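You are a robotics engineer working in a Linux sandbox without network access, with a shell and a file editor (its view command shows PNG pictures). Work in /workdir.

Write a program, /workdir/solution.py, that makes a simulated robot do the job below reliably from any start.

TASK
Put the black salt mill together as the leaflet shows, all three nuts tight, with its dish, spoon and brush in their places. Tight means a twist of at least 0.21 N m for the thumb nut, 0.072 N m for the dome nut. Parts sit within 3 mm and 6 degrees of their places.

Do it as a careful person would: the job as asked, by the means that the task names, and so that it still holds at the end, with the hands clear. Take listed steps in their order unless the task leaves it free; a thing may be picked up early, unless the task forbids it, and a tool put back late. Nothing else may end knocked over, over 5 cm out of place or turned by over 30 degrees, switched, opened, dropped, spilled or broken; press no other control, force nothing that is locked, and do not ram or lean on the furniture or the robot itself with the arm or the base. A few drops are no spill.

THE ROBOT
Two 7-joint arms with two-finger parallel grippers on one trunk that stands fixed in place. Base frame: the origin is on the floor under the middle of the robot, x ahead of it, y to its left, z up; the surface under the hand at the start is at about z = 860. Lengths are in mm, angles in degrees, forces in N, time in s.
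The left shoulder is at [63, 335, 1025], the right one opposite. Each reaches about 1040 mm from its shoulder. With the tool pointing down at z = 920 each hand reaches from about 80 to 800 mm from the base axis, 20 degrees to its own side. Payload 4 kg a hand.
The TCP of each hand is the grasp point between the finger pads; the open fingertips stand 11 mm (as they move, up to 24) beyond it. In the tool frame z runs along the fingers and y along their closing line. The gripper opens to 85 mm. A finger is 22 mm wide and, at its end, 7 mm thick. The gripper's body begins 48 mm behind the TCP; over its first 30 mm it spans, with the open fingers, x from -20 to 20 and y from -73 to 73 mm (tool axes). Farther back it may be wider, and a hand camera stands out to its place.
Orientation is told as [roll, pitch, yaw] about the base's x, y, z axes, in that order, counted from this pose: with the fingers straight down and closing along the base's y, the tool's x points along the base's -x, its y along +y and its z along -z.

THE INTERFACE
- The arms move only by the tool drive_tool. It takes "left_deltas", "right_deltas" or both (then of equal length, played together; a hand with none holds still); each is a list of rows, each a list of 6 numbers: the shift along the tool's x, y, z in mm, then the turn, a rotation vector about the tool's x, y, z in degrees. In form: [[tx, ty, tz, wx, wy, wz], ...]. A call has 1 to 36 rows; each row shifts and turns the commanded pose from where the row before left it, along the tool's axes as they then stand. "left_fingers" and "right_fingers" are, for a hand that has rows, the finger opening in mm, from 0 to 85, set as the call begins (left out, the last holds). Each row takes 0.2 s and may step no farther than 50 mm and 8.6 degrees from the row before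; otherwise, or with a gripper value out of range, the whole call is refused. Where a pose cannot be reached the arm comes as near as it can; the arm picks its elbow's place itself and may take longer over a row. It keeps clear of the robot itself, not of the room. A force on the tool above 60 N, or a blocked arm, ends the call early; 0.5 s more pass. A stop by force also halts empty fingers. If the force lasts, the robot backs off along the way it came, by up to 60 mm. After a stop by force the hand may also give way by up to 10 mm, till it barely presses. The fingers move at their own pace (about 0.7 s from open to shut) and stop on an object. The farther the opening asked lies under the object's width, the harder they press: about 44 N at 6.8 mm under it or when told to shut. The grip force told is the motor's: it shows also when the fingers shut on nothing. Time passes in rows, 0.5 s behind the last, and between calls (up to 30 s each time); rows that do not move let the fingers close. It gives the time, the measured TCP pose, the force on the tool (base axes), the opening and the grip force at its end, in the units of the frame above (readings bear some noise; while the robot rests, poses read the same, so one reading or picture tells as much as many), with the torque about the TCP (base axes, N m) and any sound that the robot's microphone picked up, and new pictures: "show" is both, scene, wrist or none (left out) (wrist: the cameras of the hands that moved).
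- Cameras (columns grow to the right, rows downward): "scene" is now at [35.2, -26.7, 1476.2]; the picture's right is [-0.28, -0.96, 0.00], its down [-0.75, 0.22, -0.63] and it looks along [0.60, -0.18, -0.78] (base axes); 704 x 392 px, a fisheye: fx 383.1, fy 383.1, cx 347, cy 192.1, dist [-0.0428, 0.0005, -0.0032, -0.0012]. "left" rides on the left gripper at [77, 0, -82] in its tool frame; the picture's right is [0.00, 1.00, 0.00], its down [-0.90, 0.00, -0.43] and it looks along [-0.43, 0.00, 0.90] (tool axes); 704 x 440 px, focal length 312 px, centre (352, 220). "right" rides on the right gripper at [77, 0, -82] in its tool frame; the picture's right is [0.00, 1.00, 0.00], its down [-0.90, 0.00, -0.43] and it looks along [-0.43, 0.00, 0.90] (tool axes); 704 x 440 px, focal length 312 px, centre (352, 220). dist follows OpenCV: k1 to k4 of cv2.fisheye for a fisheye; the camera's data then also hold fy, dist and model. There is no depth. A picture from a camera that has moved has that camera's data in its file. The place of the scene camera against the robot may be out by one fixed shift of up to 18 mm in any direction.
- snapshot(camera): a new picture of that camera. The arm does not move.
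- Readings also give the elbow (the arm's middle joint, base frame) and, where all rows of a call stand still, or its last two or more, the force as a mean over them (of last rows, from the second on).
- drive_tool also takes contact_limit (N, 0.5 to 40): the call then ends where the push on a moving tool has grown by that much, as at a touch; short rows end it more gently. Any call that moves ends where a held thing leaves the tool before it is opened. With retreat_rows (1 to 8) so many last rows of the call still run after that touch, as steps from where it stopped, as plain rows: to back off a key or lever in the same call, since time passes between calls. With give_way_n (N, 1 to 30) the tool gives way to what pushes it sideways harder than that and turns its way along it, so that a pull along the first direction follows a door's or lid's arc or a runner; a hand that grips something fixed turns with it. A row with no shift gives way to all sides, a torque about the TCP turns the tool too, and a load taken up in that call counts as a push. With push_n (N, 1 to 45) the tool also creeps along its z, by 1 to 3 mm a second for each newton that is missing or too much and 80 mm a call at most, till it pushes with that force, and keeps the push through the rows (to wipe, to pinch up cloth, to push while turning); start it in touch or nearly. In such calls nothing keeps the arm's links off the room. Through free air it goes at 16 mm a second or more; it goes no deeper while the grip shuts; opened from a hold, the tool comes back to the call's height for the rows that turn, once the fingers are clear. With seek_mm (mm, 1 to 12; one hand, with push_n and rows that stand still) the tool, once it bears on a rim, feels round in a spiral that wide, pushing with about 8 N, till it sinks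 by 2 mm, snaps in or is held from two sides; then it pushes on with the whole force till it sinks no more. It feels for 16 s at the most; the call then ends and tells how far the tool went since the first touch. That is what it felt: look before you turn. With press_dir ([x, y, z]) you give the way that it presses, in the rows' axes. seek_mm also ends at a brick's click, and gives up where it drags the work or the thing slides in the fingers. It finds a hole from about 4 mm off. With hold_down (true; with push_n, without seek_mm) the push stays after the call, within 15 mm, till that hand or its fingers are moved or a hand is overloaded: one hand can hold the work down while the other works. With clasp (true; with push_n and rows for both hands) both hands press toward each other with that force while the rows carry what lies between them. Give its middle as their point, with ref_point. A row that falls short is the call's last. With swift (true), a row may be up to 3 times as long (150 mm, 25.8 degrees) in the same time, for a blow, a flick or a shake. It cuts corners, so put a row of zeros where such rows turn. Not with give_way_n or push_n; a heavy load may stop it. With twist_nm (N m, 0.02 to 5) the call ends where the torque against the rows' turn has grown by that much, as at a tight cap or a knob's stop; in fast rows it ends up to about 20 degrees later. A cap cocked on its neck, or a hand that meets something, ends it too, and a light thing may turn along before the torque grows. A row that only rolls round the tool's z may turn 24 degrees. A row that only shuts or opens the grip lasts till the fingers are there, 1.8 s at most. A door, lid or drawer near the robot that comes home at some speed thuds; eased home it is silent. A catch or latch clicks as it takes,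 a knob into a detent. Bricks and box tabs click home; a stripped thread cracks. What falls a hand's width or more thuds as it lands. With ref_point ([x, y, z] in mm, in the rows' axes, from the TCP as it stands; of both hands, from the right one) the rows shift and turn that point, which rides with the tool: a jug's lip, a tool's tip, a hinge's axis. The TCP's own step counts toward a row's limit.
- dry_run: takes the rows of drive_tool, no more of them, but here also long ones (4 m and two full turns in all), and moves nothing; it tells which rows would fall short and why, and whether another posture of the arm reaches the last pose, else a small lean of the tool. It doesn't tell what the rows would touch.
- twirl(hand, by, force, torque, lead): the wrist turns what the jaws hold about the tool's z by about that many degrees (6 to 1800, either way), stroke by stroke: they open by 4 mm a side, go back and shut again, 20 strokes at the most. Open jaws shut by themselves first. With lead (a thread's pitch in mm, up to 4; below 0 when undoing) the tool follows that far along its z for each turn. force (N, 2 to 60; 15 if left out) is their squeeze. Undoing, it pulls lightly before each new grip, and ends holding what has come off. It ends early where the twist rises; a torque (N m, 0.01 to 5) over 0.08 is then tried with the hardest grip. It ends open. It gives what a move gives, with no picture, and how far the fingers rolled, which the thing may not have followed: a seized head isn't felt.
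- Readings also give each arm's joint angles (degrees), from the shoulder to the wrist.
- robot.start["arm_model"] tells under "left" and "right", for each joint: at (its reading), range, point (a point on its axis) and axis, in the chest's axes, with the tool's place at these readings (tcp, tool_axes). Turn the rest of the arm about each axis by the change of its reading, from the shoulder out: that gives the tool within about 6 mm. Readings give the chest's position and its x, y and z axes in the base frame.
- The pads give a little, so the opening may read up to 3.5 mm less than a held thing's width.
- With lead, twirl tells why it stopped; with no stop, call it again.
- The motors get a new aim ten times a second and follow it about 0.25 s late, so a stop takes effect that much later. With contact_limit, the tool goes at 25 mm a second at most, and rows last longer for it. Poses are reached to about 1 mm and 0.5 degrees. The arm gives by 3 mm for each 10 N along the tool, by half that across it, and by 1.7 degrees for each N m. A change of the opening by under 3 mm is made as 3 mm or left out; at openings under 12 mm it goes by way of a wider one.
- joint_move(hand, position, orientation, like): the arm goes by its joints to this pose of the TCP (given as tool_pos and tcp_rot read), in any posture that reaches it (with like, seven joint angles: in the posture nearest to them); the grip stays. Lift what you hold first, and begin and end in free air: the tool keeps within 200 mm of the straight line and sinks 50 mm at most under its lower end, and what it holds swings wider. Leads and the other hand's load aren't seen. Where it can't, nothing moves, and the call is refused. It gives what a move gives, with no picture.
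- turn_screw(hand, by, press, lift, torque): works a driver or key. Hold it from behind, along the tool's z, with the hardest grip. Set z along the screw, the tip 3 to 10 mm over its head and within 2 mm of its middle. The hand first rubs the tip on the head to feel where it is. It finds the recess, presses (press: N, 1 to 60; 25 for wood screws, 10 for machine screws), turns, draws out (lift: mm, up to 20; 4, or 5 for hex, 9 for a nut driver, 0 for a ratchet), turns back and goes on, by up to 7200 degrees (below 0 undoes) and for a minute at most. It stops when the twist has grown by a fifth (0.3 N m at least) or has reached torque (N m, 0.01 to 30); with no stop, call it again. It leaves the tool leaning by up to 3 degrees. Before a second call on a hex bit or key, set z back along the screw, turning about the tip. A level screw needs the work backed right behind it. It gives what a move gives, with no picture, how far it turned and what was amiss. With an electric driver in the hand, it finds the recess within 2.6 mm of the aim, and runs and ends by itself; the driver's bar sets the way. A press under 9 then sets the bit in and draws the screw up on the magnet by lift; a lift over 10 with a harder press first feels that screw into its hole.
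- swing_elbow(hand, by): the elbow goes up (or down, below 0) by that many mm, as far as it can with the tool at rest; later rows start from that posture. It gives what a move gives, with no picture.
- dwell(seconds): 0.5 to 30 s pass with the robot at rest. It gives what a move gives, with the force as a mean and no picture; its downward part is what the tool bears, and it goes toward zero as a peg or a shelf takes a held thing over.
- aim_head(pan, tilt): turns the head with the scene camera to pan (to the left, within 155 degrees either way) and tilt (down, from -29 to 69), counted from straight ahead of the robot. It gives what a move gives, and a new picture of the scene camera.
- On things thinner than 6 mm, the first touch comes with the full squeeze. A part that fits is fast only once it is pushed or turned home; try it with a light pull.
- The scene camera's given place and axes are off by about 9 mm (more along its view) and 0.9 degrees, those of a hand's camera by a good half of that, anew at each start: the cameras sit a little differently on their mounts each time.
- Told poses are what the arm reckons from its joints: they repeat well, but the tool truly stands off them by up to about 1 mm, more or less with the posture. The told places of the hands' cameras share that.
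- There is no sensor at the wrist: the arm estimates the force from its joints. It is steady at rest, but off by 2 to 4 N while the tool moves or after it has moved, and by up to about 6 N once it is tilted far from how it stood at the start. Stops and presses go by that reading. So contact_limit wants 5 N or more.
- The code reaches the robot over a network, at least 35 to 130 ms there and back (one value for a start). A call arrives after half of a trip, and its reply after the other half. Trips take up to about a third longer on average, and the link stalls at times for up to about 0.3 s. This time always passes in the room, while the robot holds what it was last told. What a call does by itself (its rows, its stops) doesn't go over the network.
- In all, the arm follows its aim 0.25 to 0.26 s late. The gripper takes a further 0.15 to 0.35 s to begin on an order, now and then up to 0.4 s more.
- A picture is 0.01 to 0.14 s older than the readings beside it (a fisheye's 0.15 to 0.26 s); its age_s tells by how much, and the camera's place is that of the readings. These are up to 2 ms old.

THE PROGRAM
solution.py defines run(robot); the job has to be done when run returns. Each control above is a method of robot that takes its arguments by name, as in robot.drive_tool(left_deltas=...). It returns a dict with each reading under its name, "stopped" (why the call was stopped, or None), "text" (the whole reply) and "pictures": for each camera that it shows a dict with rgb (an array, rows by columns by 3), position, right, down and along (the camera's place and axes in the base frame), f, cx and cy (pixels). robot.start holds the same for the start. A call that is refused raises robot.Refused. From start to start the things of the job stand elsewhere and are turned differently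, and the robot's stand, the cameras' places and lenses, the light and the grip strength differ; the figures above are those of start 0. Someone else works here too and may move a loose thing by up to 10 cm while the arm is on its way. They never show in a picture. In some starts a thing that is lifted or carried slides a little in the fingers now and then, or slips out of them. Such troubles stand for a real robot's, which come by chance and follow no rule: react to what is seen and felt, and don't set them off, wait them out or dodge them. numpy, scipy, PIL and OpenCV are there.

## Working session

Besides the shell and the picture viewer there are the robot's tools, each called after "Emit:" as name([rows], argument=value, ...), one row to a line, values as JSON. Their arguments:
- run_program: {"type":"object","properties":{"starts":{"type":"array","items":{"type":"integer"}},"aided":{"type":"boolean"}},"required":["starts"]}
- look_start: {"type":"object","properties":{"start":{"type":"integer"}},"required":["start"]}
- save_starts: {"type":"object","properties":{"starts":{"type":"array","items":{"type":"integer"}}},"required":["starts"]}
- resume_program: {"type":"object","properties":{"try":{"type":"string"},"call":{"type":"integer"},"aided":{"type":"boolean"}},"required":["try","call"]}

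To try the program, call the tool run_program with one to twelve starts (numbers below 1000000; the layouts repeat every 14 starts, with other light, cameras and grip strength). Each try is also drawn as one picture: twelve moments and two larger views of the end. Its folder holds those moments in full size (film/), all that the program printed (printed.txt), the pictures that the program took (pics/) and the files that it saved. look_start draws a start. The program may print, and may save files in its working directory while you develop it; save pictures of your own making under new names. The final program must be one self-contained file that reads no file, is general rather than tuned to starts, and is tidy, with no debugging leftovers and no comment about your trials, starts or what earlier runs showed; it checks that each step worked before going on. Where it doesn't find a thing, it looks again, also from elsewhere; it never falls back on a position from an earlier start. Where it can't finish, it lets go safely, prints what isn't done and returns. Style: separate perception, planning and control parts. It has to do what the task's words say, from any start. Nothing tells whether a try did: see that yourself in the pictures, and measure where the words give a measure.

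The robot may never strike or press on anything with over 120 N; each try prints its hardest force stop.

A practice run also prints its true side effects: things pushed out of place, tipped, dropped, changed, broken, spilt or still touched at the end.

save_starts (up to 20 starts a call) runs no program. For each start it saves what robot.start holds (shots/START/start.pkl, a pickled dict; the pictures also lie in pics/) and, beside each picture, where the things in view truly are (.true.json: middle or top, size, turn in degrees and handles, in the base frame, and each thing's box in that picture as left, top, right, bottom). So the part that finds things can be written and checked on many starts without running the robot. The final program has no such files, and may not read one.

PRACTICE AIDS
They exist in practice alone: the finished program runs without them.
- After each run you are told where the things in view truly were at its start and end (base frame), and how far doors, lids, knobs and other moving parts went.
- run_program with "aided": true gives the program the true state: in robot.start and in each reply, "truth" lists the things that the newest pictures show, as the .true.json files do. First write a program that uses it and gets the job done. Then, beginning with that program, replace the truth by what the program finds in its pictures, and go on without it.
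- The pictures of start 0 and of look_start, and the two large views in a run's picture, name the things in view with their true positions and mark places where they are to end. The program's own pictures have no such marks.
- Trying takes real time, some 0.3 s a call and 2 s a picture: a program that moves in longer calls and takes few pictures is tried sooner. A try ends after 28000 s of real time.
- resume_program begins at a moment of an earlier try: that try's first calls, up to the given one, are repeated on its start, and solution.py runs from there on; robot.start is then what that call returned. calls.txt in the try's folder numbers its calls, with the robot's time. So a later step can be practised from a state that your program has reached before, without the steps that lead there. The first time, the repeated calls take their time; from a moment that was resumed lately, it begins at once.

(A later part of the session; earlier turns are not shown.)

```bash
cd /workdir && cat src/22_parts.py src/25_gripper.py src/30_camera.py
```

```text
PLATE_TOP, STUD_X, CUP_X, CUP_Y, CRANK_ARM = 14.0, 68.0, 45.0, 54.0, 57.0

SHAPES = {
    "board": Shape(Block(PALE, (-145, -120, 0), (145, 120, 18)), step=6),
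    "base": Shape(
        Block(BLACK, (-95, -50, 0), (95, 68, PLATE_TOP), bevel=1),
        tube(BRASS, 33.7, 29.8, PLATE_TOP, 18.5),
        *[tube(STEEL, 3.7, 0, PLATE_TOP, 95, (side * STUD_X, 0)) for side in (-1, 1)],
        *[tube(BRASS, 10, 6.3, PLATE_TOP, 32.5, (side * CUP_X, CUP_Y)) for side in (-1, 1)],
        step=3, period=360),
    "dish": Shape(
        Lathe(GLASS, [(0, 0), (28.6, 0), (28.6, 34.5), (25.2, 34.5), (25.2, 4), (0, 4)]), step=2.5),
    "pillar": Shape(tube(WALNUT, 11.3, 4.5, 0, 52), reversible=True),
    "bridge": Shape(
        Block(WALNUT, (-85, -27, 0), (85, 27, 12),
              [tube(WALNUT, radius, 0, 0, 12, (x, 0)) for radius, x in ((16.6, 0), (4.5, -STUD_X), (4.5, STUD_X))]),
        step=2.5, period=180, reversible=True),
    "thumb nut": Shape(Lathe(BRASS, [(4, 0), (8.5, 0), (8.5, 4.3), (14.7, 4.3), (14.7, 14), (4, 14)]), step=1.6),
    "burr ring": Shape(Lathe(STEEL, [(10.5, 0), (15.7, 0), (15.7, 12), (21, 12), (21, 20), (10.5, 20)])),
    "shaft": Shape(
        Lathe(STEEL, [(0, 0), (10, 0), (10, 15.5), (13.9, 15.5), (13.9, 18.4), (4.8, 31.5), (4.8, 74), (0, 74)]),
        Block(STEEL, (-3.1, -3.1, 74), (3.1, 3.1, 83.5)), tube(STEEL, 2.4, 0, 83.5, 94.3),
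        step=1.6, period=90, sunk=12),
    "hopper": Shape(
        tube(GLASS, 24.9, 21.5, 0, 46), tube(BRASS, 25.3, 24.9, 0, 6.5), tube(BRASS, 25.3, 24.9, 39.5, 46),
        step=2.5, reversible=True),
    "cover": Shape(Lathe(WALNUT, [(5.1, 0), (21, 0), (21, 7.2), (26.8, 7.2), (26.8, 17), (5.1, 17)])),
    "spacer": Shape(tube(BRASS, 9.7, 5.4, 0, 9.8), step=1.4, reversible=True),
    "crank": Shape(
        Block(BLACK, (-9, -9, 0), (9, 9, 10), [Block(BLACK, (-3.4, -3.4, -0.1), (3.4, 3.4, 10.1))]),
        Block(BLACK, (9, -6.2, 1), (63.8, 6.2, 8.8), bevel=0.4), tube(STEEL, 2.7, 0, 8.8, 27.7, (CRANK_ARM, 0)),
        step=1.6, period=360),
    "grip": Shape(
        Lathe(WALNUT, [(3.5, 0), (7.7, 0), (7.7, 18.8), (10.8, 20.3), (11.7, 22.7), (11.7, 28.8), (10.4, 31),
                       (7, 33.2), (0, 33.2), (0, 22), (3.5, 22)]), step=1.6),
    "dome nut": Shape(
        Lathe(BRASS, [(3, 0), (10.7, 0), (10.7, 12), (9.1, 14.8), (7, 17.4), (4, 18.8), (0, 19.3), (0, 12),
                      (3, 12)]), step=1.4),
    "spoon": Shape(
        Lathe(WALNUT, [(0, 0), (6, 0), (5.9, 30), (5.2, 57), (3.5, 59), (0, 59)]), tube(STEEL, 2, 0, 59, 71),
        Warped(Lathe(STEEL, [(0, 0), (12.5, 0), (8, 3), (0, 4.3)]),
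               [(1, 0, 0), (0, 0, 1), (0, -1.44, 0)], (0, -1.2, 88.3)), period=360, sunk=14),
    "brush": Shape(
        Lathe(WALNUT, [(0, 0), (6, 0), (5.6, 55), (4, 59), (0, 59)]),
        Lathe(BRASS, [(0, 59), (5.2, 59), (6.5, 72), (0, 72)]),
        Lathe(PALE, [(0, 72), (6, 72), (8.8, 88), (8.7, 95), (5.5, 99), (0, 99)]), sunk=14),
}


@dataclass(eq=False)
class Body:
    """A thing of a known shape at a place."""

    kind: str
    pose: Pose
    score: float = 0.0

    @property
    def shape(self):
        return SHAPES[self.kind]

    @property
    def middle(self):
        return self.pose(self.shape.middle)

    @property
    def cloud(self):
        return self.pose(self.shape.cloud)

    @property
    def tilt(self):
        return angle_between(self.pose.z, Z)


def by_score(body):
    return body.score


def fingertip(opening):
    """How far the fingertips stand beyond the TCP: the fingers swing on 57 mm links."""
    return np.sqrt(57.15 ** 2 - (opening / 2 - 5.5) ** 2) - 32.55


class Gripper:
    """The hand at one opening, as boxes in the tool's frame."""

    HALF_PAD = 11.0
    PAD_LENGTH = 38.0

    def __init__(self, opening):
        gap, tip = opening / 2, fingertip(opening)
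        finger = [((-11, gap, tip - 20), (11, gap + 7.5, tip)),
                  ((-11, gap, tip - 38), (11, gap + 10, tip - 20)),
                  ((-19.5, gap + 1, tip - 53), (19.5, gap + 30, tip - 38)),
                  ((-19.5, 0.6 * gap + 1, tip - 68), (19.5, gap + 32, tip - 53)),
                  ((-20, 0.3 * gap + 3, -78), (20, 62 + 0.26 * gap, tip - 62))]
        mirrored = [((x0, -y1, z0), (x1, -y0, z1)) for (x0, y0, z0), (x1, y1, z1) in finger]
        palm = [((-20, -40, -78), (20, 40, -48))]
        rest = [((-38, -42, -145), (38, 42, -72)),
                ((-47, -47, -350), (47, 47, -140)),
                ((30, -18, -125), (108, 18, -68)),
                ((30, -48, -180), (80, 48, -135))]
        low, high = np.array(finger + mirrored + palm + rest, float).transpose(1, 0, 2)
        self.middles, self.halves = (low + high) / 2, (high - low) / 2
        self.in_view = slice(0, len(finger + mirrored + palm))

    def corners(self, margin=0.0):
        return self.middles[:, None] + (self.halves[:, None] + margin) * grid(*[(-1, 1)] * 3)

    def finger_corners(self, margin):
        return self.corners(margin)[self.in_view]

    def hides(self, points, eye, margin=0.7):
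        """Which points the fingers hide from the eye (all in the tool's frame)."""
        enter, leave = box_span(eye - self.middles[self.in_view], (points - eye)[:, None],
                                self.halves[self.in_view] + margin)
        return ((enter < leave) & (enter < 1) & (leave > 0)).any(1)


@lru_cache(maxsize=None)
def _gripper(half_millimetres):
    return Gripper(half_millimetres / 2)


def gripper(opening):
    return _gripper(round(2 * opening))


# =============================================================================
# Perception: pictures and the cameras' true mounts
# =============================================================================

DIRECTIONS = 8

# Each material's colours, from shade to glare, as lab() gives them.
PALETTE = {
    WALNUT: [(14, 16, 19), (30, 23, 32), (52, 28, 43), (62, 17, 22)],
    BLACK: [(10, 1, 4), (33, 8, 15), (36, 1, 2), (52, 3, 0)],
    BRASS: [(14, 9, 27), (30, 17, 54), (55, 18, 83), (78, 6, 95), (94, -9, 60)],
    STEEL: [(30, 5, 18), (55, 8, 30), (78, 3, 12), (99, 0, 0)],
    GLASS: [(48, -13, 24), (70, -15, 28), (86, -15, 18)],
    PALE: [(72, 10, 40), (85, 5, 33), (99, -3, 14)],
    TABLE: [(58, 22, 70), (75, 15, 80), (90, -2, 72), (93, 0, 48)],
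}


@lru_cache(maxsize=None)
def material_table():
    """For each colour, in steps of 4, how likely each material is."""
    weights = [0.7, 1.5, 0.8]
    colours = lab(grid(*[np.arange(2, 256, 4)] * 3)[None])[0] * weights
    likely = []
    for stops in PALETTE.values():
        shades = np.vstack([np.linspace(a, b, 8) for a, b in itertools.pairwise(stops)])
        likely.append((1 + (cKDTree(shades * weights).query(colours)[0] / 18) ** 2) ** -4)
    return np.float32(likely / (np.sum(likely, 0) + 0.002)).T.reshape(64, 64, 64, -1)


@dataclass
class Lens:
    """A hand's camera: its told mount on the tool, and how it truly differs from that."""

    mount: Pose
    offset: Pose = field(default_factory=Pose)
    zoom: float = 1.0
    reading_bias: np.ndarray = field(default_factory=lambda: np.zeros(3))


def told_pose(picture):
    axes = np.c_[picture["right"], picture["down"], picture["along"]]
    return Pose(picture["position"], Rotation.from_matrix(axes).as_matrix())


class View:
    """One picture of a hand's camera, with the tool's pose and opening as they read."""

    def __init__(self, picture, hand, reading, opening, lens):
        self.rgb = np.ascontiguousarray(picture["rgb"])
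        self.hand, self.reading, self.opening, self.lens = hand, reading, opening, lens
        self.told, self.told_focal = told_pose(picture), picture["f"]
        self.centre = np.array([picture["cx"], picture["cy"]]) - 0.5
        self.size = np.array(self.rgb.shape[1::-1])
        self.correct()

    def correct(self, sag=Pose()):
        self.pose = self.told @ self.lens.offset @ sag
        self.tool = self.pose @ (self.lens.mount @ self.lens.offset).inverse()
        self.focal = self.told_focal * self.lens.zoom

    def project(self, points):
        local = self.pose.local(points)
        return self.centre + self.focal * local[..., :2] / np.maximum(local[..., 2:], 1.0)

    def rays(self, pixels):
        flat = (pixels - self.centre) / self.focal
        return np.c_[flat, np.ones(len(flat))] @ self.pose.R.T

    def frames(self, pixels, border=2):
        return ((pixels > border) & (pixels < self.size - 1 - border)).all(-1)

    def shows(self, points):
        """Which points lie in the picture and beside the hand's own fingers."""
        pixels = self.project(points)
        return self.frames(pixels) & (sample(self.beside_hand, pixels) > 0)

    @cached_property
    def beside_hand(self):
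        mask = np.full(self.rgb.shape[:2], 255, np.uint8)
        for corners in gripper(self.opening).finger_corners(margin=3.0):
            pixels = np.clip(self.project(self.tool(corners)), -3000, 3000)
            cv2.fillConvexPoly(mask, cv2.convexHull(pixels.astype(np.int32)), 0)
        return mask

    @cached_property
    def gradients(self):
        """The products xx, xy, yy of the colour's gradients."""
        colours = cv2.GaussianBlur(lab(self.rgb), (0, 0), 0.6)
        gx, gy = (cv2.Scharr(colours, -1, dx, 1 - dx, scale=1 / 32) for dx in (1, 0))
        return np.dstack([dot(gx, gx), dot(gx, gy), dot(gy, gy)])

    @cached_property
    def _even_gradients(self):
        """The gradients, with all clear edges equally strong and faint ones left out."""
        even = self.gradients / (self.gradients[..., ::2].sum(-1, keepdims=True) + 4.0 ** 2)
        return even * even[..., ::2].sum(-1, keepdims=True) * (self.beside_hand[..., None] > 0)

    @cached_property
    def busy(self):
        """How much each neighbourhood holds edges of several directions (0 to 255)."""
        xx, xy, yy = cv2.split(cv2.GaussianBlur(self._even_gradients, (0, 0), 9))
        return np.uint8(np.clip(1500 * (xx + yy - np.hypot(xx - yy, 2 * xy)), 0, 255))

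    @cached_property
    def cues(self):
        """Layers in percent: how likely each material is, then how much an edge of each direction stands out."""
        likely = material_table()[tuple(cv2.split(cv2.GaussianBlur(self.rgb, (0, 0), 1) >> 2))]
        xx, xy, yy = cv2.split(self._even_gradients)
        edges = np.array([cv2.dilate(np.maximum(2.5 * ((xx - yy) * cos(a) + 2 * xy * sin(a)) - 1.5 * (xx + yy), 0),
                                     np.ones((5, 5))) for a in np.arange(0, 360, 360 / DIRECTIONS)])
        layers = [*cv2.split(likely), *(edges - edges.mean(0))]
        return np.int8([100 * cv2.GaussianBlur(layer, (0, 0), 1) * (self.beside_hand > 0) for layer in layers])

    def edges_across(self, pixels, normals, reach):
        """Offsets and strengths (0 to 1) of the edges met along each pixel's normal."""
        steps = np.arange(-reach - 1, reach + 2.0)
        xx, xy, yy = np.moveaxis(sample(self.gradients, pixels[:, None] + steps[:, None] * normals[:, None]), -1, 0)
        u, v = normals.T[..., None]
        energy = np.maximum(xx * u * u + 2 * xy * u * v + yy * v * v, 1e-6)
        strength = energy / (energy + 4.0 ** 2) * (energy / (xx + yy + 1e-6)) ** 3
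        height = np.log(energy + 1)
        rise, fall = height[:, 1:-1] - height[:, :-2], height[:, 1:-1] - height[:, 2:]
        peak = (rise > 0) & (fall >= 0)
        return steps[1:-1] + peak * (rise - fall) / np.where(peak, 2 * (rise + fall), 1), peak * strength[:, 1:-1]


def lab(rgb):
    """Lightness and two hue axes. Hue is stressed, so that shadows count for less."""
    return cv2.cvtColor(np.float32(rgb) / 255, cv2.COLOR_RGB2Lab) * np.float32([1, 1.5, 1.5])


def sample(image, pixels):
    """The image's values at pixels of any array shape, interpolated."""
    flat = np.asarray(pixels, np.float32).reshape(-1, 2)
    width = min(max(len(flat), 1), 4096)
    padded = np.zeros((max(-(-len(flat) // width), 1) * width, 2), np.float32)
    padded[:len(flat)] = flat
    values = cv2.remap(image, padded.reshape(-1, width, 2), None, cv2.INTER_LINEAR,
                       borderMode=cv2.BORDER_REPLICATE)
    return values.reshape(len(padded), -1)[:len(flat)].reshape(np.shape(pixels)[:-1] + image.shape[2:])


def match_features(views):
    """Rows of (view, other view, pixel, other pixel) for spots that two views share."""
    sift = cv2.SIFT_create(1500, contrastThreshold=0.012, enable_precise_upscale=True)
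    found = []
    for view in views:
        mask = cv2.erode(view.beside_hand, np.ones((45, 45), np.uint8))
        spots, looks = sift.detectAndCompute(cv2.cvtColor(view.rgb, cv2.COLOR_RGB2GRAY), mask)
        looks = np.sqrt(looks / looks.sum(1, keepdims=True)) if len(spots) > 2 else None
        found.append((np.array([spot.pt for spot in spots]), looks))
    rows = []
    for i, j in itertools.combinations(range(len(views)), 2):
        baseline = views[j].pose.p - views[i].pose.p
        if not 40 < norm(baseline) < 380 or found[i][1] is None or found[j][1] is None:
            continue
        distance = 1 - found[i][1] @ found[j][1].T
        best, nearest = distance.argmin(1), np.partition(distance, 1, axis=1)
        good = (nearest[:, 0] < 0.6 * nearest[:, 1]) & (distance.argmin(0)[best] == np.arange(len(best)))
        here, there = found[i][0][good], found[j][0][best[good]]
        planes = unit(np.cross(views[i].rays(here), baseline))
        good = np.abs(dot(planes, unit(views[j].rays(there)))) < 0.1
        rows.append(np.c_[np.tile([i, j], (good.sum(), 1)), here[good], there[good]])
    return np.vstack(rows)


def settle_mount(views):
    """Splits what one hand's views tell into the camera's mount and a fixed error of the TCP reading."""
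    lens = views[0].lens
    terms = np.vstack([np.c_[view.reading.R, np.eye(3)] for view in views])
    gaps = np.concatenate([view.told.p - view.reading.p for view in views])
    place, lens.reading_bias = np.linalg.lstsq(terms, gaps, rcond=None)[0].reshape(2, 3)
    axes = Rotation.from_matrix([view.reading.R.T @ view.told.R for view in views]).mean()
    lens.mount = Pose(place, axes.as_matrix())


def calibrate(views, matches):
    """Finds each camera's true mount and each view's sag, so that matched rays meet.

    Returns the median miss in pixels.
    """
    for hand in SIDE:
        settle_mount([view for view in views if view.hand == hand])
    first, second = matches[:, :2].T.astype(int)
    side = np.array([list(SIDE).index(view.hand) for view in views])
    told_R = np.array([view.told.R for view in views])
    told_p = np.array([view.told.p for view in views])
    focal, centre = views[0].told_focal, views[0].centre
    leeway = np.r_[np.tile([20, 20, 20, 3, 3, 3, 0.002], 2), np.tile([0.7] * 3 + [0.1] * 3, len(views))]

    def misses(x):
        mounts, sags = x[:14].reshape(2, 7)[side], x[14:].reshape(-1, 6)
        R = told_R @ Rotation.from_rotvec(mounts[:, 3:6] + sags[:, 3:], degrees=True).as_matrix()
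        p = told_p + np.einsum("nij,nj->ni", told_R, mounts[:, :3] + sags[:, :3])
        a, b = (np.einsum("nij,nj->ni", R[k], np.c_[pixels - centre, focal * (1 + mounts[k, 6])])
                for k, pixels in ((first, matches[:, 2:4]), (second, matches[:, 4:6])))
        baseline = p[second] - p[first]
        slopes = [np.einsum("nji,nj->ni", R[k], np.cross(ray, baseline))[:, :2]
                  for k, ray in ((first, b), (second, a))]
        return dot(np.cross(a, b), baseline) / norm(np.hstack(slopes))

    x = np.zeros(len(leeway))
    for scale, count in [(s, 14) for s in (10, 5, 2, 1, 0.6)] + [(0.4, len(x))] * 3:
        miss = misses(x)
        slope = np.array([(misses(x + 1e-5 * e) - miss) / 1e-5 for e in np.eye(len(x))[:count]])
        weighted, stiffness = slope / (1 + (miss / scale) ** 2), leeway[:count] ** -2
        x[:count] -= np.linalg.solve(weighted @ slope.T + np.diag(stiffness),
                                     weighted @ miss + stiffness * x[:count])
    for view, mount, sag in zip(views, x[:14].reshape(2, 7)[side], x[14:].reshape(-1, 6)):
        view.lens.offset, view.lens.zoom = Pose(mount[:3], turn(mount[3:6])), 1 + mount[6]
        view.correct(Pose(sag[:3], turn(sag[3:])))
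    return np.median(np.abs(misses(x)))


def triangulate(views, matches):
    """The matched spots whose rays meet cleanly, as points in the room."""
    points = []
    for i, j in np.unique(matches[:, :2], axis=0).astype(int):
        rows = matches[(matches[:, 0] == i) & (matches[:, 1] == j)]
        a, b = unit(views[i].rays(rows[:, 2:4])), unit(views[j].rays(rows[:, 4:6]))
        across, baseline = np.cross(a, b), views[j].pose.p - views[i].pose.p
        depth = dot(np.cross(baseline, b), across) / np.maximum(dot(across, across), 1e-9)
        met = views[i].pose.p + depth[:, None] * a
        good = (norm(views[j].project(met) - rows[:, 4:6]) < 0.8) & (norm(across) > 0.15) & (depth > 100)
        points.append(met[good])
    return np.vstack(points)
```

```bash
cd /workdir && cat src/34_fit.py src/36_bench.py src/60_arm.py
```

```text
# =============================================================================
# Perception: fitting a shape's outline to pictures
# =============================================================================

def in_sight(view, points, others):
    """Which points the view shows, behind neither the fingers nor other bodies."""
    eye = view.pose.p
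    seen = view.frames(view.project(points), 4)
    seen &= ~gripper(view.opening).hides(view.tool.local(points), view.tool.local(eye))
    if seen.any():
        middle = points.mean(0)
        extent, ray = norm(points - middle).max(), unit(middle - eye)
        for other in others:
            if norm(np.cross(other.middle - eye, ray)) < extent + other.shape.radius:
                seen &= ~other.shape.hides(other.pose.local(points - 1.5 * ray), other.pose.local(eye))
    return seen


class Trace:
    """The picture edges that lie across the outline of some bodies in one view."""

    def __init__(self, bodies, view, others, pivot, reach):
        points, tangents, weights = [], [], []
        for body in bodies:
            edges, rim = body.shape.outline(body.pose.local(view.pose.p))
            at = body.pose(edges[:, :3])
            seen = in_sight(view, at, [b for b in (*bodies, *others) if b is not body])
            points.append(at[seen])
            tangents.append(edges[seen, 3:6] @ body.pose.R.T)
            weights.append(np.where(rim[seen], 1.0, 0.5) * body.shape.step)
        self.points, self.weights = np.vstack(points), np.concatenate(weights)
        local = view.pose.local(self.points)
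        self.pixels = view.project(self.points)
        along = view.project(self.points + np.vstack(tangents)) - self.pixels
        self.weights *= norm(along)
        across = unit(along[:, ::-1] * [-1, 1])
        pull = np.c_[across, -dot(across, local[:, :2]) / local[:, 2]] * view.focal / local[:, 2:]
        pull = pull @ view.pose.R.T
        self.slopes = np.c_[pull, np.radians(np.cross(self.points - pivot, pull))]
        self.offsets, self.strengths = view.edges_across(self.pixels, across, reach)


def stiffness(shift, spin, axes=np.eye(3)):
    """How firmly a pose is known, from its leeway along and about three axes."""
    both = np.kron(np.eye(2), axes)
    return both @ np.diag(np.r_[np.broadcast_to(shift, 3), np.broadcast_to(spin, 3)] ** -2.0) @ both.T


FREE = stiffness(20, 30)
STANDING = stiffness((20, 20, 0.15), (0.1, 0.1, 30))


def fit(bodies, views, prior=FREE, others=(), blurs=(3.0, 1.5, 0.8)):
    """Moves the bodies as one until their outline lies on the pictures' edges.

    Returns the motion and the share of the outline that has then found an edge.
    """
    pivot, x = bodies[0].middle, np.zeros(6)
    motion, share = Pose(), 0.0
    for blur in blurs if views else ():
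        moved = [Body(body.kind, motion @ body.pose) for body in bodies]
        traces = [Trace(moved, view, others, pivot + x[:3], round(2.5 * blur + 1)) for view in views]
        slopes, offsets, strengths, weights = (np.concatenate([getattr(t, name) for t in traces])
                                               for name in ("slopes", "offsets", "strengths", "weights"))
        if weights.sum() < 15:
            return motion, 0.0
        step = np.zeros(6)
        for _ in range(8):
            gaps = offsets - (slopes @ step)[:, None]
            votes = strengths * np.exp(-0.5 * (gaps / blur) ** 2)
            share = votes.max(1) @ weights / weights.sum()
            votes *= (0.3 * weights / (votes.sum(1) + 0.2) / blur ** 2)[:, None]
            step += np.linalg.solve((slopes.T * votes.sum(1)) @ slopes + prior,
                                    slopes.T @ dot(votes, gaps) - prior @ (x + step))
        motion = motion.turned(turn(step[3:]), pivot + x[:3]).shifted(step[:3])
        x += step
    return motion, share


def refit(body, views, prior=FREE, others=(), blurs=(3.0, 1.5, 0.8)):
    motion, share = fit([body], views, prior, others, blurs)
    return Body(body.kind, motion @ body.pose, share)


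# =============================================================================
# Perception: the table, the boards and the mill's base
# =============================================================================

class Chart:
    """The grid on which the table is mapped, seen from above."""

    CELL = 3.0
    CORNER = np.array([240.0, -750.0])
    SIZE = (240, 500)

    @classmethod
    def points(cls, height):
        flat = cls.place(np.moveaxis(np.indices(cls.SIZE), 0, -1))
        return np.dstack([flat, np.broadcast_to(height, cls.SIZE)])

    @classmethod
    def place(cls, cells):
        return cls.CORNER + cls.CELL * np.asarray(cells)

    @classmethod
    def cells(cls, points):
        cells = np.rint((np.asarray(points)[..., :2] - cls.CORNER) / cls.CELL).astype(int)
        return tuple(np.moveaxis(np.clip(cells, 0, np.array(cls.SIZE) - 1), -1, 0))

    @classmethod
    def distance_to(cls, points):
        empty = np.ones(cls.SIZE, bool)
        empty[cls.cells(points)] = False
        return cls.depth(empty)

    @classmethod
    def depth(cls, region):
        """How far each cell lies inside the region."""
        return cls.CELL * cv2.distanceTransform(np.uint8(region), cv2.DIST_L2, 5)


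def nearest_views(views, point, count):
    return sorted((view for view in views if view.shows(point)), key=lambda view: norm(view.pose.p - point))[:count]


def majority(layers, shown):
    """The median over the views that show a cell, or zero where none does."""
    ordered = np.sort(np.where(shown, layers, np.inf), 0)
    return np.nan_to_num(np.take_along_axis(ordered, shown.sum(0)[None] // 2, 0)[0], posinf=0)


def find_slabs(views, kind, table, tint, count):
    """The boards or the base: rectangles that have more of a tint than what surrounds them."""
    slab = SHAPES[kind].solids[0]
    points = Chart.points(table + 2 * slab.half[2])
    shown = np.array([view.shows(points) & (norm(points - view.pose.p) < 600) for view in views])
    picture = majority([sample(view.rgb, view.project(points)) @ np.float32(tint) for view in views], shown)
    reach = int(norm(slab.half) / Chart.CELL) + 6
    around = Chart.CELL * grid(*[np.arange(-reach, reach + 1)] * 2, [0])
    yaws = np.arange(0, 180, 2.0)
    contrast = []
    for yaw in yaws:
        outside = (np.abs(around @ turn(yaw * Z)) - slab.half)[:, :2].max(1).reshape(2 * reach + 1, -1)
        inner, outer = np.abs(outside + 5) < 5, np.abs(outside - 5) < 5
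        contrast.append(cv2.filter2D(picture, -1, inner / inner.sum() - outer / outer.sum()))
    contrast, found = np.array(contrast) * (Chart.depth(shown.any(0)) > slab.half[1]), []
    for _ in range(count + 2):
        best, *cell = np.unravel_index(contrast.argmax(), contrast.shape)
        middle = np.r_[Chart.place(cell), table + slab.half[2]]
        near = nearest_views(views, middle, 8)
        guesses = [Body(kind, Pose(middle, turn((yaws[best] + flip) * Z)) @ Pose(-slab.middle)) for flip in (0, 180)]
        found.append(max((refit(guess, near, STANDING, blurs=(5, 3, 1.5, 0.8)) for guess in guesses), key=by_score))
        contrast[:, norm(points - middle) < 2 * slab.half[1]] = 0
    return [body for body in sorted(found, key=by_score)[-count:] if body.score > 0.3]


class Ground:
    """The level surfaces on which things rest: the table, and the slabs on it."""

    def __init__(self, table, slabs):
        self.table, self.slabs = table, slabs
        self.boxes = [(slab.pose @ Pose(slab.shape.solids[0].middle), slab.shape.solids[0].half) for slab in slabs]
        self.height = np.full(Chart.SIZE, table)
        self.surface = np.zeros(Chart.SIZE, int)
        for number, (pose, half) in enumerate(self.boxes, 1):
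            inside = (np.abs(pose.local(Chart.points(pose.p[2]))) < half).all(-1)
            self.height[inside], self.surface[inside] = pose.p[2] + half[2], number

    def levels_near(self, point, reach):
        around = point[:2] + grid(*[np.linspace(-reach, reach, 7)] * 2)
        return np.unique(self.height[Chart.cells(around)])

    def clearance(self, points):
        """How far each point is from the table and the slabs; below zero inside them."""
        gaps = [box_gap(pose.local(points), half) for pose, half in self.boxes]
        return np.min([points[..., 2] - self.table, *gaps], 0)


# =============================================================================
# Control
# =============================================================================

FINGERS_DOWN = np.diag([-1.0, 1.0, -1.0])
STILL = [0.0] * 6


def facing(yaw, lean=0.0, toward=0.0):
    """The tool's axes for a yaw, with the fingers leaning toward a heading."""
    return turn(lean * level(toward - 90)) @ turn(yaw * Z) @ FINGERS_DOWN


class Link:
    """The robot, and what it told last."""

    def __init__(self, robot):
        self.robot = robot
        self.state = dict(robot.start)

    def call(self, name, **arguments):
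        reply = getattr(self.robot, name)(**arguments)
        self.state.update(reply)
        return reply


class Arm:
    """One arm with its gripper and camera."""

    def __init__(self, link, hand):
        self.link, self.hand, self.side = link, hand, SIDE[hand]
        self.lens = Lens(self.reading.inverse() @ told_pose(self._picture()))
        self.aim = self.pose

    def told(self, name):
        return self.link.state[f"{self.hand}_{name}"]

    @property
    def reading(self):
        axes = Rotation.from_euler("xyz", self.told("tcp_rot"), degrees=True).as_matrix()
        return Pose(self.told("tool_pos"), axes @ FINGERS_DOWN)

    @property
    def pose(self):
        return self.reading.shifted(self.lens.reading_bias)

    @property
    def opening(self):
        return self.told("opening")

    @property
    def force(self):
        return np.array(self.told("wrist_force"))

    def _picture(self):
        return self.link.call("snapshot", camera=self.hand)["pictures"][self.hand]

    def look(self):
        return View(self._picture(), self.hand, self.reading, self.opening, self.lens)

    def drive(self, rows, fingers=None, **options):
        """Plays the rows, in as many calls as it takes. Returns why it stopped early, or None."""
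        if fingers is not None:
            options[f"{self.hand}_fingers"] = float(np.clip(fingers, 0, 85))
        for first in range(0, len(rows), 36):
            options[f"{self.hand}_deltas"] = rows[first:first + 36]
            stopped = self.link.call("drive_tool", **options)["stopped"]
            if stopped:
                return stopped
        return None

    def rows_to(self, goals, step, spin):
        rows, here = [], self.aim
        for goal in goals:
            shift, rotation = goal.p - here.p, turn_vector(here.R.T @ goal.R)
            count = int(max(norm(shift) / step, norm(rotation) / spin)) + 1
            rows += [(np.r_[shift @ here.R @ turn(rotation * k / count), rotation] / count).tolist()
                     for k in range(count)]
            here = goal
        return rows

    def move(self, *goals, step=40.0, spin=8.0, rest=0, **options):
        stopped = self.drive(self.rows_to(goals, step, spin) + [STILL] * rest, **options)
        self.aim = self.pose if stopped or norm(self.pose.p - goals[-1].p) > 3 else goals[-1]
        return stopped
```

```bash
cd /workdir && cat src/38_detect.py dev/load.py dev/t9.py dev/build.sh
```

```text
# =============================================================================
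# Perception: finding the parts, however they lie
# =============================================================================

# Parts that are told apart together; the plainer ones come first.
LOOKALIKES = (("bridge",), ("cover",), ("dish", "hopper"), ("pillar", "grip"), ("burr ring",), ("crank",),
              ("spoon", "brush"), ("shaft",), ("thumb nut", "dome nut", "spacer"))

# What a fit has to score to count as that part.
LEAST_SCORE = {"bridge": 0.6, "cover": 0.5, "dish": 0.48, "hopper": 0.34, "pillar": 0.52, "grip": 0.5,
               "burr ring": 0.44, "crank": 0.5, "spoon": 0.5, "brush": 0.48, "shaft": 0.38,
               "thumb nut": 0.38, "dome nut": 0.45, "spacer": 0.45}


class Stencil:
    """Probe points of a shape as an eye sees it: on its edges, on its face and just around it."""

    COUNTS = (40, 16, 16)

    def __init__(self, shape, eye):
        edges, rim = shape.outline(eye)
        sight = unit(eye - shape.middle)
        edges = choose(edges, norm(np.cross(edges[:, 3:6], sight)) * np.where(rim, 1, 0.5), self.COUNTS[0])
        face = shape.face(eye)
        face = choose(face, face[:, 3:6] @ sight, self.COUNTS[1])
        self.points = np.vstack([edges[:, :3], face[:, :3], self._halo(shape, eye)])
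        self.tangents, self.materials = edges[:, 3:6], face[:, 6].astype(int)

    def _halo(self, shape, eye):
        camera = Pose(eye, swing(Z, shape.middle - eye))
        seen, distance = camera.local(shape.cloud), norm(shape.middle - eye)
        hull = cv2.convexHull(np.float32(distance * seen[:, :2] / seen[:, 2:]))[:, 0]
        sides = np.roll(hull, -1, 0) - hull
        ring = np.vstack([corner + spread(norm(side), 1)[:, None] * side + 5 * unit(side[::-1] * [1, -1])
                          for corner, side in zip(hull, sides)])
        return camera(choose(np.c_[ring, np.full(len(ring), distance)], np.ones(len(ring)), self.COUNTS[2]))


def choose(rows, weights, count):
    """A fixed number of the rows, spread evenly by their weights."""
    return rows[np.searchsorted(np.cumsum(weights) / weights.sum(), spread(count, 1))]


@lru_cache(maxsize=None)
def stencil(kind, polar, azimuth):
    shape = SHAPES[kind]
    return Stencil(shape, shape.middle + 280 * (sin(polar) * level(azimuth) + cos(polar) * Z))


def stencils(kind, eyes):
    """The probe points, edge tangents and materials for each eye (all in the shape's frame)."""
    shape = SHAPES[kind]
    sights = eyes - shape.middle
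    polars, azimuths = 10 * np.rint(angle_between(sights, Z) / 10), heading(sights.T)
    if shape.period > 90:
        azimuths, spins = 30 * np.rint(azimuths / 30), np.eye(3)
    else:
        azimuths, spins = 0 * azimuths, Rotation.from_rotvec(-azimuths[:, None] * Z, degrees=True).as_matrix()
    chosen = [stencil(kind, *key) for key in zip(polars.tolist(), azimuths.tolist())]
    return (np.array([s.points for s in chosen]) @ spins, np.array([s.tangents for s in chosen]) @ spins,
            np.array([s.materials for s in chosen]))


@lru_cache(maxsize=None)
def postures(kind):
    """Rotations in which a part may stand, lie or lean, and how high its middle is then."""
    shape = SHAPES[kind]
    if kind == "bridge":
        angles = grid(np.arange(0, 180, 4), (-12, -6, 0, 6, 12), (-20, 0, 20))
    elif kind == "crank":
        angles = grid(np.arange(0, 360, 9), (-16, 0, 16), (-90, -60, -22, 0, 22, 60, 90, 180))
    else:
        step = min(22.5, 400 / shape.radius)
        tilts = np.linspace(0, 180, 2 * round(90 / step) + 1)
        tilts = tilts[(tilts <= 90) | (not shape.reversible)]
        tilts = tilts[(tilts == 0) | (np.abs(tilts - 90) < 30) | (not shape.sunk)]
        angles = [(360 * k, tilt, 0) for tilt in tilts for k in spread(360 * sin(tilt), step)]
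    rotations = Rotation.from_euler("ZYX", angles, degrees=True).as_matrix()
    if kind == "spoon":
        rotations = np.vstack([rotations[:None if spin % 180 == 90 else 1] @ turn(spin * Z)
                               for spin in range(0, 360, 30)])
    heights = -(rotations[:, 2] @ (shape.cloud - shape.middle).T).min(1)
    in_hole = (rotations[:, 2, 2] > 0.999) & (shape.sunk > 0)
    return np.vstack([rotations, rotations[in_hole]]), np.r_[heights, heights[in_hole] - shape.sunk]


def match(kind, rotations, middles, shifts, view):
    """How well a view agrees with each placing of a part after each shift."""
    shape, (on_edge, on_face, around) = SHAPES[kind], Stencil.COUNTS
    points, tangents, materials = stencils(kind, shape.middle + ((view.pose.p - middles)[:, None] @ rotations)[:, 0])
    points = middles[:, None] + (points - shape.middle) @ rotations.transpose(0, 2, 1)
    pixels = view.project(points)
    along = view.project(points[:, :on_edge] + tangents @ rotations.transpose(0, 2, 1)) - pixels[:, :on_edge]
    directions = np.rint((heading(along.T).T + 90) * DIRECTIONS / 180).astype(int) % DIRECTIONS
    layers = np.c_[len(PALETTE) + directions, materials, np.full((len(points), around), shape.material)]
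    weights = np.repeat([1 / on_edge, 0.5 / on_face, -0.4 / around], Stencil.COUNTS) * view.frames(pixels)
    moves = view.project(middles[0] + shifts) - view.project(middles[0])
    strides = [1, view.size[0]]
    cells = np.int32(layers * view.size.prod() + np.rint(pixels) @ strides)[..., None] + np.int32(np.rint(moves) @ strides)
    return (np.float32(weights / 100)[:, None] @ np.float32(view.cues.take(cells, mode="clip")))[:, 0]


def guesses_at(kind, seed, views, ground, count):
    """The best few distinct placings of a part near a seed, by their rough agreement with the views."""
    shape, (rotations, heights) = SHAPES[kind], postures(kind)
    levels = ground.levels_near(seed, shape.radius + 6)
    rotations = np.tile(rotations, (len(levels), 1, 1))
    middles = grid(seed[:1], seed[1:2], (levels[:, None] + heights).ravel())
    shifts = grid(*[np.arange(-15, 16, 3)] * 2, [0])
    scores, kept = 0, np.arange(len(middles))
    for number, view in enumerate(views):
        scores = scores + match(kind, rotations[kept], middles[kept], shifts, view) / len(views)
        if number:
            best = np.argsort(-scores.max(1))[:max(60, len(kept) // 3)]
            scores, kept = scores[best], kept[best]
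    return distinct([Body(kind, Pose(middles[k] + shifts[row.argmax()], rotations[k]) @ Pose(-shape.middle), row.max())
                     for row, k in zip(scores, kept)], count)


def distinct(bodies, count, angle=35):
    """The best few of the bodies that differ in place or turn."""
    kept = []
    for body in sorted(bodies, key=by_score, reverse=True):
        if len(kept) < count and not any(norm(body.middle - other.middle) < 6
                                         and turn_between(body.kind, body.pose, other.pose) < angle for other in kept):
            kept.append(body)
    return kept


def turn_between(kind, pose, other):
    """By how much two poses of a part differ in turn, as far as it shows."""
    shape = SHAPES[kind]
    tilt = abs(wrap(angle_between(pose.z, other.z), 180 if shape.reversible else 360))
    return max(tilt, abs(wrap(angle_between(pose.x, other.x), shape.period)) if shape.period else 0)


def likeness(body, views, others):
    """How much the body's face has its materials' colours, and its surroundings have not."""
    inside, outside, (on_edge, on_face, _) = [0], [0], Stencil.COUNTS
    for view in views:
        points, _, materials = stencils(body.kind, body.pose.local(view.pose.p)[None])
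        points = body.pose(points[0, on_edge:])
        seen = in_sight(view, points, others) & view.shows(points)
        layers = np.r_[materials[0], np.full(len(points) - on_face, body.shape.material)]
        columns, rows = np.rint(view.project(points[seen])).astype(int).T
        values = list(view.cues[layers[seen], rows, columns] / 100)
        inside += values[:seen[:on_face].sum()]
        outside += values[seen[:on_face].sum():]
    return np.mean(inside) - np.mean(outside)


def stood_up(body, ground):
    """The body set level on the surface under it, or None if it is not nearly so."""
    shape, pose = body.shape, body.pose
    if shape.reversible and body.tilt > 90:
        pose = pose.turned(turn(180 * pose.x), body.middle)
    pose_before, pose = pose, pose.turned(swing(pose.z, Z * np.sign(pose.z[2])), body.middle)
    levels = ground.levels_near(body.middle, shape.radius)
    drops = np.r_[levels, levels[levels > ground.table] - shape.sunk] - pose(shape.cloud)[:, 2].min()
    stood = Body(body.kind, pose.shifted(min(drops, key=abs) * Z))
    rests = -shape.sunk - 3 < ground.clearance(stood.cloud).min() < 1
    return stood if rests and norm(stood.cloud - pose_before(shape.cloud)).max() < 4.5 else None


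def settle(guess, views, ground, others):
    """A guess fitted to the views, and scored by its edges, its colours and how well it rests."""
    body = refit(guess, views, FREE, others)
    stood = stood_up(body, ground)
    if stood:
        stood = refit(stood, views, STANDING, others, blurs=(1.5, 0.8))
        body = stood if stood.score > 0.8 * body.score else body
    hover = abs(ground.clearance(body.cloud).min()) if body is not stood else 0
    body.score += 0.3 * likeness(body, views, others) - np.clip(0.05 * (hover - 1.5), 0, 0.15)
    return body


class Scan:
    """A set of views, and what they show of each cell of the table."""

    def __init__(self, views, ground):
        self.views, self.ground, self._cues = views, ground, {}

    def chart(self, layer_of, lift):
        points = Chart.points(ndimage.uniform_filter(self.ground.height, 5) + lift)
        shown = np.array([view.shows(points) & (norm(points - view.pose.p) < 500) for view in self.views])
        return majority([sample(np.float32(layer_of(view)), view.project(points)) for view in self.views], shown)

    def table_top(self):
        """The cells that the table covers."""
        wooden = self.chart(lambda view: view.cues[[TABLE, PALE, BRASS]].sum(0), 0) > 50
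        patches = ndimage.label(ndimage.binary_opening(wooden, iterations=2))[0]
        largest = np.uint8(patches == np.bincount(patches[patches > 0]).argmax())
        return cv2.fillConvexPoly(largest, cv2.convexHull(cv2.findNonZero(largest)), 1) > 0

    def cue(self, material):
        """Where there seems to be a thing of this material."""
        if material not in self._cues:
            layer = self.chart(lambda view: view.cues[material] / 100 * (0.1 + view.busy / 255), 9)
            self._cues[material] = cv2.GaussianBlur(layer, (0, 0), 1.2)
        return self._cues[material]

    def seeds(self, kind, region, count):
        cue, points = self.cue(SHAPES[kind].material) * region, Chart.points(self.ground.height + 10)
        for _ in range(count):
            if cue.max() < 0.05:
                return
            seed = points[np.unravel_index(cue.argmax(), cue.shape)]
            cue[norm(points[..., :2] - seed[:2]) < 20] = 0
            yield seed

    def candidates(self, kind, seeds, known, tries=14):
        """Fitted placings of a part near the seeds, best first."""
        def best_at(places):
            near = [(place, nearest_views(self.views, place, 6)) for place in places]
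            return [guess for place, views in near if len(views) > 1
                    for guess in guesses_at(kind, place, views, self.ground, 4) if not overlaps(guess, known)]

        guesses = distinct(best_at(seeds), tries)
        guesses = distinct(guesses + best_at(guess.middle for guess in distinct(guesses, 3, 360)), tries)
        others = self.ground.slabs + known
        return distinct([settle(guess, nearest_views(self.views, guess.middle, 7), self.ground, others)
                         for guess in guesses if guess.score > 0.3 * guesses[0].score], tries)

    def find(self, kinds, region, known, seeds=24):
        """As many of the listed parts as show in the region, beside the known bodies."""
        found = []
        for group in LOOKALIKES:
            wanted = [kind for kind in kinds if kind in group]
            for body in found:
                region = region & (Chart.distance_to(body.cloud) > 4)
            options = {kind: self.candidates(kind, self.seeds(kind, region, seeds), known + found) for kind in set(wanted)}
            found += best_together([distinct([body for body in options[kind] if body.score > LEAST_SCORE[kind]], 5, 360)
                                    for kind in wanted])
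        return found


def best_together(options, taken=()):
    """One body or none from each list, such that none overlap and their scores add up highest."""
    if not options:
        return list(taken)
    ways = [best_together(options[1:], (*taken, body)) for body in options[0] if not overlaps(body, taken)]
    return max([*ways, best_together(options[1:], taken)], key=lambda way: sum(body.score - 0.3 for body in way))


def tall_things(points, table):
    """Of the points in the room, those on things that are taller than any part, and the cells under them."""
    points = points[points[:, 2] > table + 25]
    points = points[cKDTree(points).query(points, 6)[0][:, -1] < 20]
    patches = ndimage.label(Chart.distance_to(points) < 15)[0]
    tall = np.isin(patches, patches[Chart.cells(points[points[:, 2] > table + 135])])
    return points[tall[Chart.cells(points)]], ndimage.binary_fill_holes(tall)


def overlaps(body, others):
    """Whether the body takes up room that one of the others does."""
    def within(a, b):
        gaps = np.abs(b.pose.local(a.cloud) - b.shape.middle) / (b.shape.high - b.shape.middle)
        return np.mean((gaps.max(1) < 1) & ((norm(gaps[:, :2]) < 1) | (b.shape.period > 90))) > 0.2

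    return any(within(body, other) or within(other, body) for other in others
               if norm(body.middle - other.middle) < body.shape.radius + other.shape.radius)


import sys,glob,json,pickle,os,time
sys.path.insert(0,'/workdir/dev')
from sol import *
np.set_printoptions(precision=2,suppress=True,linewidth=170)
NOM=Pose((76.9,0,-81.4),turn(-25.47*Y)@turn(90*Z))
def pic_view(f,lenses,opening=85):
    p=json.load(open(f[:-4]+'.json')); p['rgb']=cv2.imread(f)[...,::-1]
    h='left' if 'left' in os.path.basename(f) else 'right'
    v=View(p,h,told_pose(p)@NOM.inverse(),opening,lenses[h]); v.name=os.path.basename(f)[:-4]; return v
def run_views(run,n=22):
    """all wrist pictures of a run, calibrated on the first n"""
    lenses={h:Lens(NOM) for h in SIDE}
    fs=[f for f in sorted(glob.glob(f'/workdir/runs/{run}/pics/*.png'),key=lambda f:int(os.path.basename(f).split('_')[0])) if '000_' not in f and 'scene' not in f]
    V=[pic_view(f,lenses) for f in fs]
    c=f'/workdir/dev/cache/{run}.pkl'; os.makedirs('/workdir/dev/cache',exist_ok=True)
    if not os.path.exists(c):
        m=match_features(V[:n]); e=calibrate(V[:n],m)
        pickle.dump(({h:(l.offset.p,l.offset.R,l.zoom) for h,l in lenses.items()},[(v.pose.p,v.pose.R) for v in V[:n]],m,e),open(c,'wb'))
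    L,P,m,e=pickle.load(open(c,'rb'))
    for h in L: lenses[h].offset=Pose(*L[h][:2]); lenses[h].zoom=L[h][2]
    for v in V: v.correct(); v.__dict__.pop('beside_hand',None)
    for v,p in zip(V,P): v.pose=Pose(*p)
    return V,m,lenses,e
SURVEYS={s:f'006_start{s}' for s in (0,1,2,3,5,6,7,8,9,10,11,12)}; SURVEYS[13]='005_start13'; SURVEYS[4]='008_start4'
def survey_views(s): return run_views(SURVEYS[s],26 if s==13 else 22)
def save(im,name='m'): cv2.imwrite(f'/workdir/dev/{name}.png',np.ascontiguousarray(im[...,::-1]) if im.ndim==3 else im)
def tile(ims,cols):
    H=max(i.shape[0] for i in ims);W=max(i.shape[1] for i in ims); out=np.zeros((-(-len(ims)//cols)*H,cols*W,3),np.uint8)
    for k,im in enumerate(ims): out[k//cols*H:k//cols*H+im.shape[0],k%cols*W:k%cols*W+im.shape[1]]=im
    return out
NAMES={'mill base':'base','small glass dish':'dish','wooden pillar':'pillar','wooden bridge':'bridge','burr ring':'burr ring','burr shaft':'shaft','glass hopper':'hopper','hopper cover':'cover','spacer ring':'spacer','iron crank':'crank','wooden grip':'grip','salt spoon':'spoon','burr brush':'brush','thumb nut':'thumb nut','dome nut':'dome nut'}
def truth(s,every=False):
    d={}
    def add(t):
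        if not any(k[0]==t['name'] and norm(np.array(k[1])-t['centre'])<6 for k in d): d[(t['name'],tuple(t['centre']))]=t
    if s in SURVEYS and s!=4:
        for r in pickle.load(open(f'/workdir/runs/{SURVEYS[s]}/data.pkl','rb')):
            for t in r['st']['truth']: add(t)
    for q in os.listdir('/workdir/shots'):
        if int(q)%14==s%14:
            for f in glob.glob(f'/workdir/shots/{q}/pics/*.true.json'):
                for t in json.load(open(f))['things']: add(t)
    return [t for t in d.values() if every or t["name"] in NAMES]
def true_body(t):
    k=NAMES[t['name']]; R=turn(t['yaw']*Z)@turn(t['tilt']*X)
    p=np.array(t['centre'])-R@SHAPES[k].middle
    if t['tilt']==0: p[2]=t['foot_top_z'][0]
    return Body(k,Pose(p,R))
def overlay(v,bodies,size=200,others=(),pad=1.3,draw=True,centre=None,rad=None,label=None):
    c=v.project(bodies[0].middle if centre is None else centre); r=pad*(rad or bodies[0].shape.radius)*v.focal/v.pose.local(bodies[0].middle if centre is None else centre)[2]; s=size/2/r
    im=cv2.warpAffine(v.rgb,np.array([[s,0,size/2-s*c[0]],[0,s,size/2-s*c[1]]]),(size,size),flags=cv2.INTER_CUBIC)
    if draw:
        t=Trace(bodies,v,others,bodies[0].middle,1)
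        for q in (t.pixels-c)*s+size/2: cv2.circle(im,(int(q[0]*8),int(q[1]*8)),5,(0,255,255),-1,cv2.LINE_AA,3)
    im=np.ascontiguousarray(im[::-1,::-1])
    if label: cv2.putText(im,label,(2,11),0,.38,(0,0,0),3); cv2.putText(im,label,(2,11),0,.38,(255,255,255),1)
    return im
def best_views(V,b,n=8):
    vs=[v for v in V if v.shows(b.middle[None])[0]]
    return sorted(vs,key=lambda v:norm(v.pose.p-b.middle))[:n]
def ground(s):
    z,B=pickle.load(open('/workdir/dev/cache/slabs.pkl','rb'))[s]; return Ground(z,[Body(k,Pose(p,R)) for k,p,R in B])
from load import *
KINDS=[k for g in LOOKALIKES for k in g]+['pillar','thumb nut']
def ok(c,t): return NAMES[t['name']]==c.kind and norm((c.middle-t['centre'])[:2])<9 and (abs(c.tilt-t['tilt'])<12 or c.shape.reversible and abs(180-c.tilt-t['tilt'])<12)
for s in map(int,sys.argv[1:]):
    V,m,l,e=survey_views(s); P=triangulate(V,m); V=V[:22]; G=ground(s); t0=time.time()
    sc=Scan(V,G); T=truth(s); pts,tall=tall_things(P,G.table); top=sc.table_top()
    F=sc.find(KINDS,(Chart.depth(top)>7)&~tall&(G.surface!=3),[])
    pickle.dump(([(c.kind,c.pose.p,c.pose.R,c.score) for c in F],pts,tall,top),open(f'cache/found{s}.pkl','wb'))
    print(s,round(time.time()-t0),len(F),'missed',[(t['name'],t['centre'],t['tilt']) for t in T[1:] if t['name']!='mill base' and not any(ok(c,t) for c in F)],'extra',[(c.kind,c.middle.round(),round(c.tilt),round(c.score,2)) for c in F if not any(ok(c,t) for t in T)],'tilts',[(c.kind[:5],round(c.tilt),t['tilt']) for c in F for t in T if ok(c,t) and (c.tilt>1 or t['tilt'])],flush=True)
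#!/bin/bash
# build.sh [extra files appended to solution.py]
cd /workdir; cat src/*.py > dev/sol.py; cat dev/sol.py "$@" > solution.py
```

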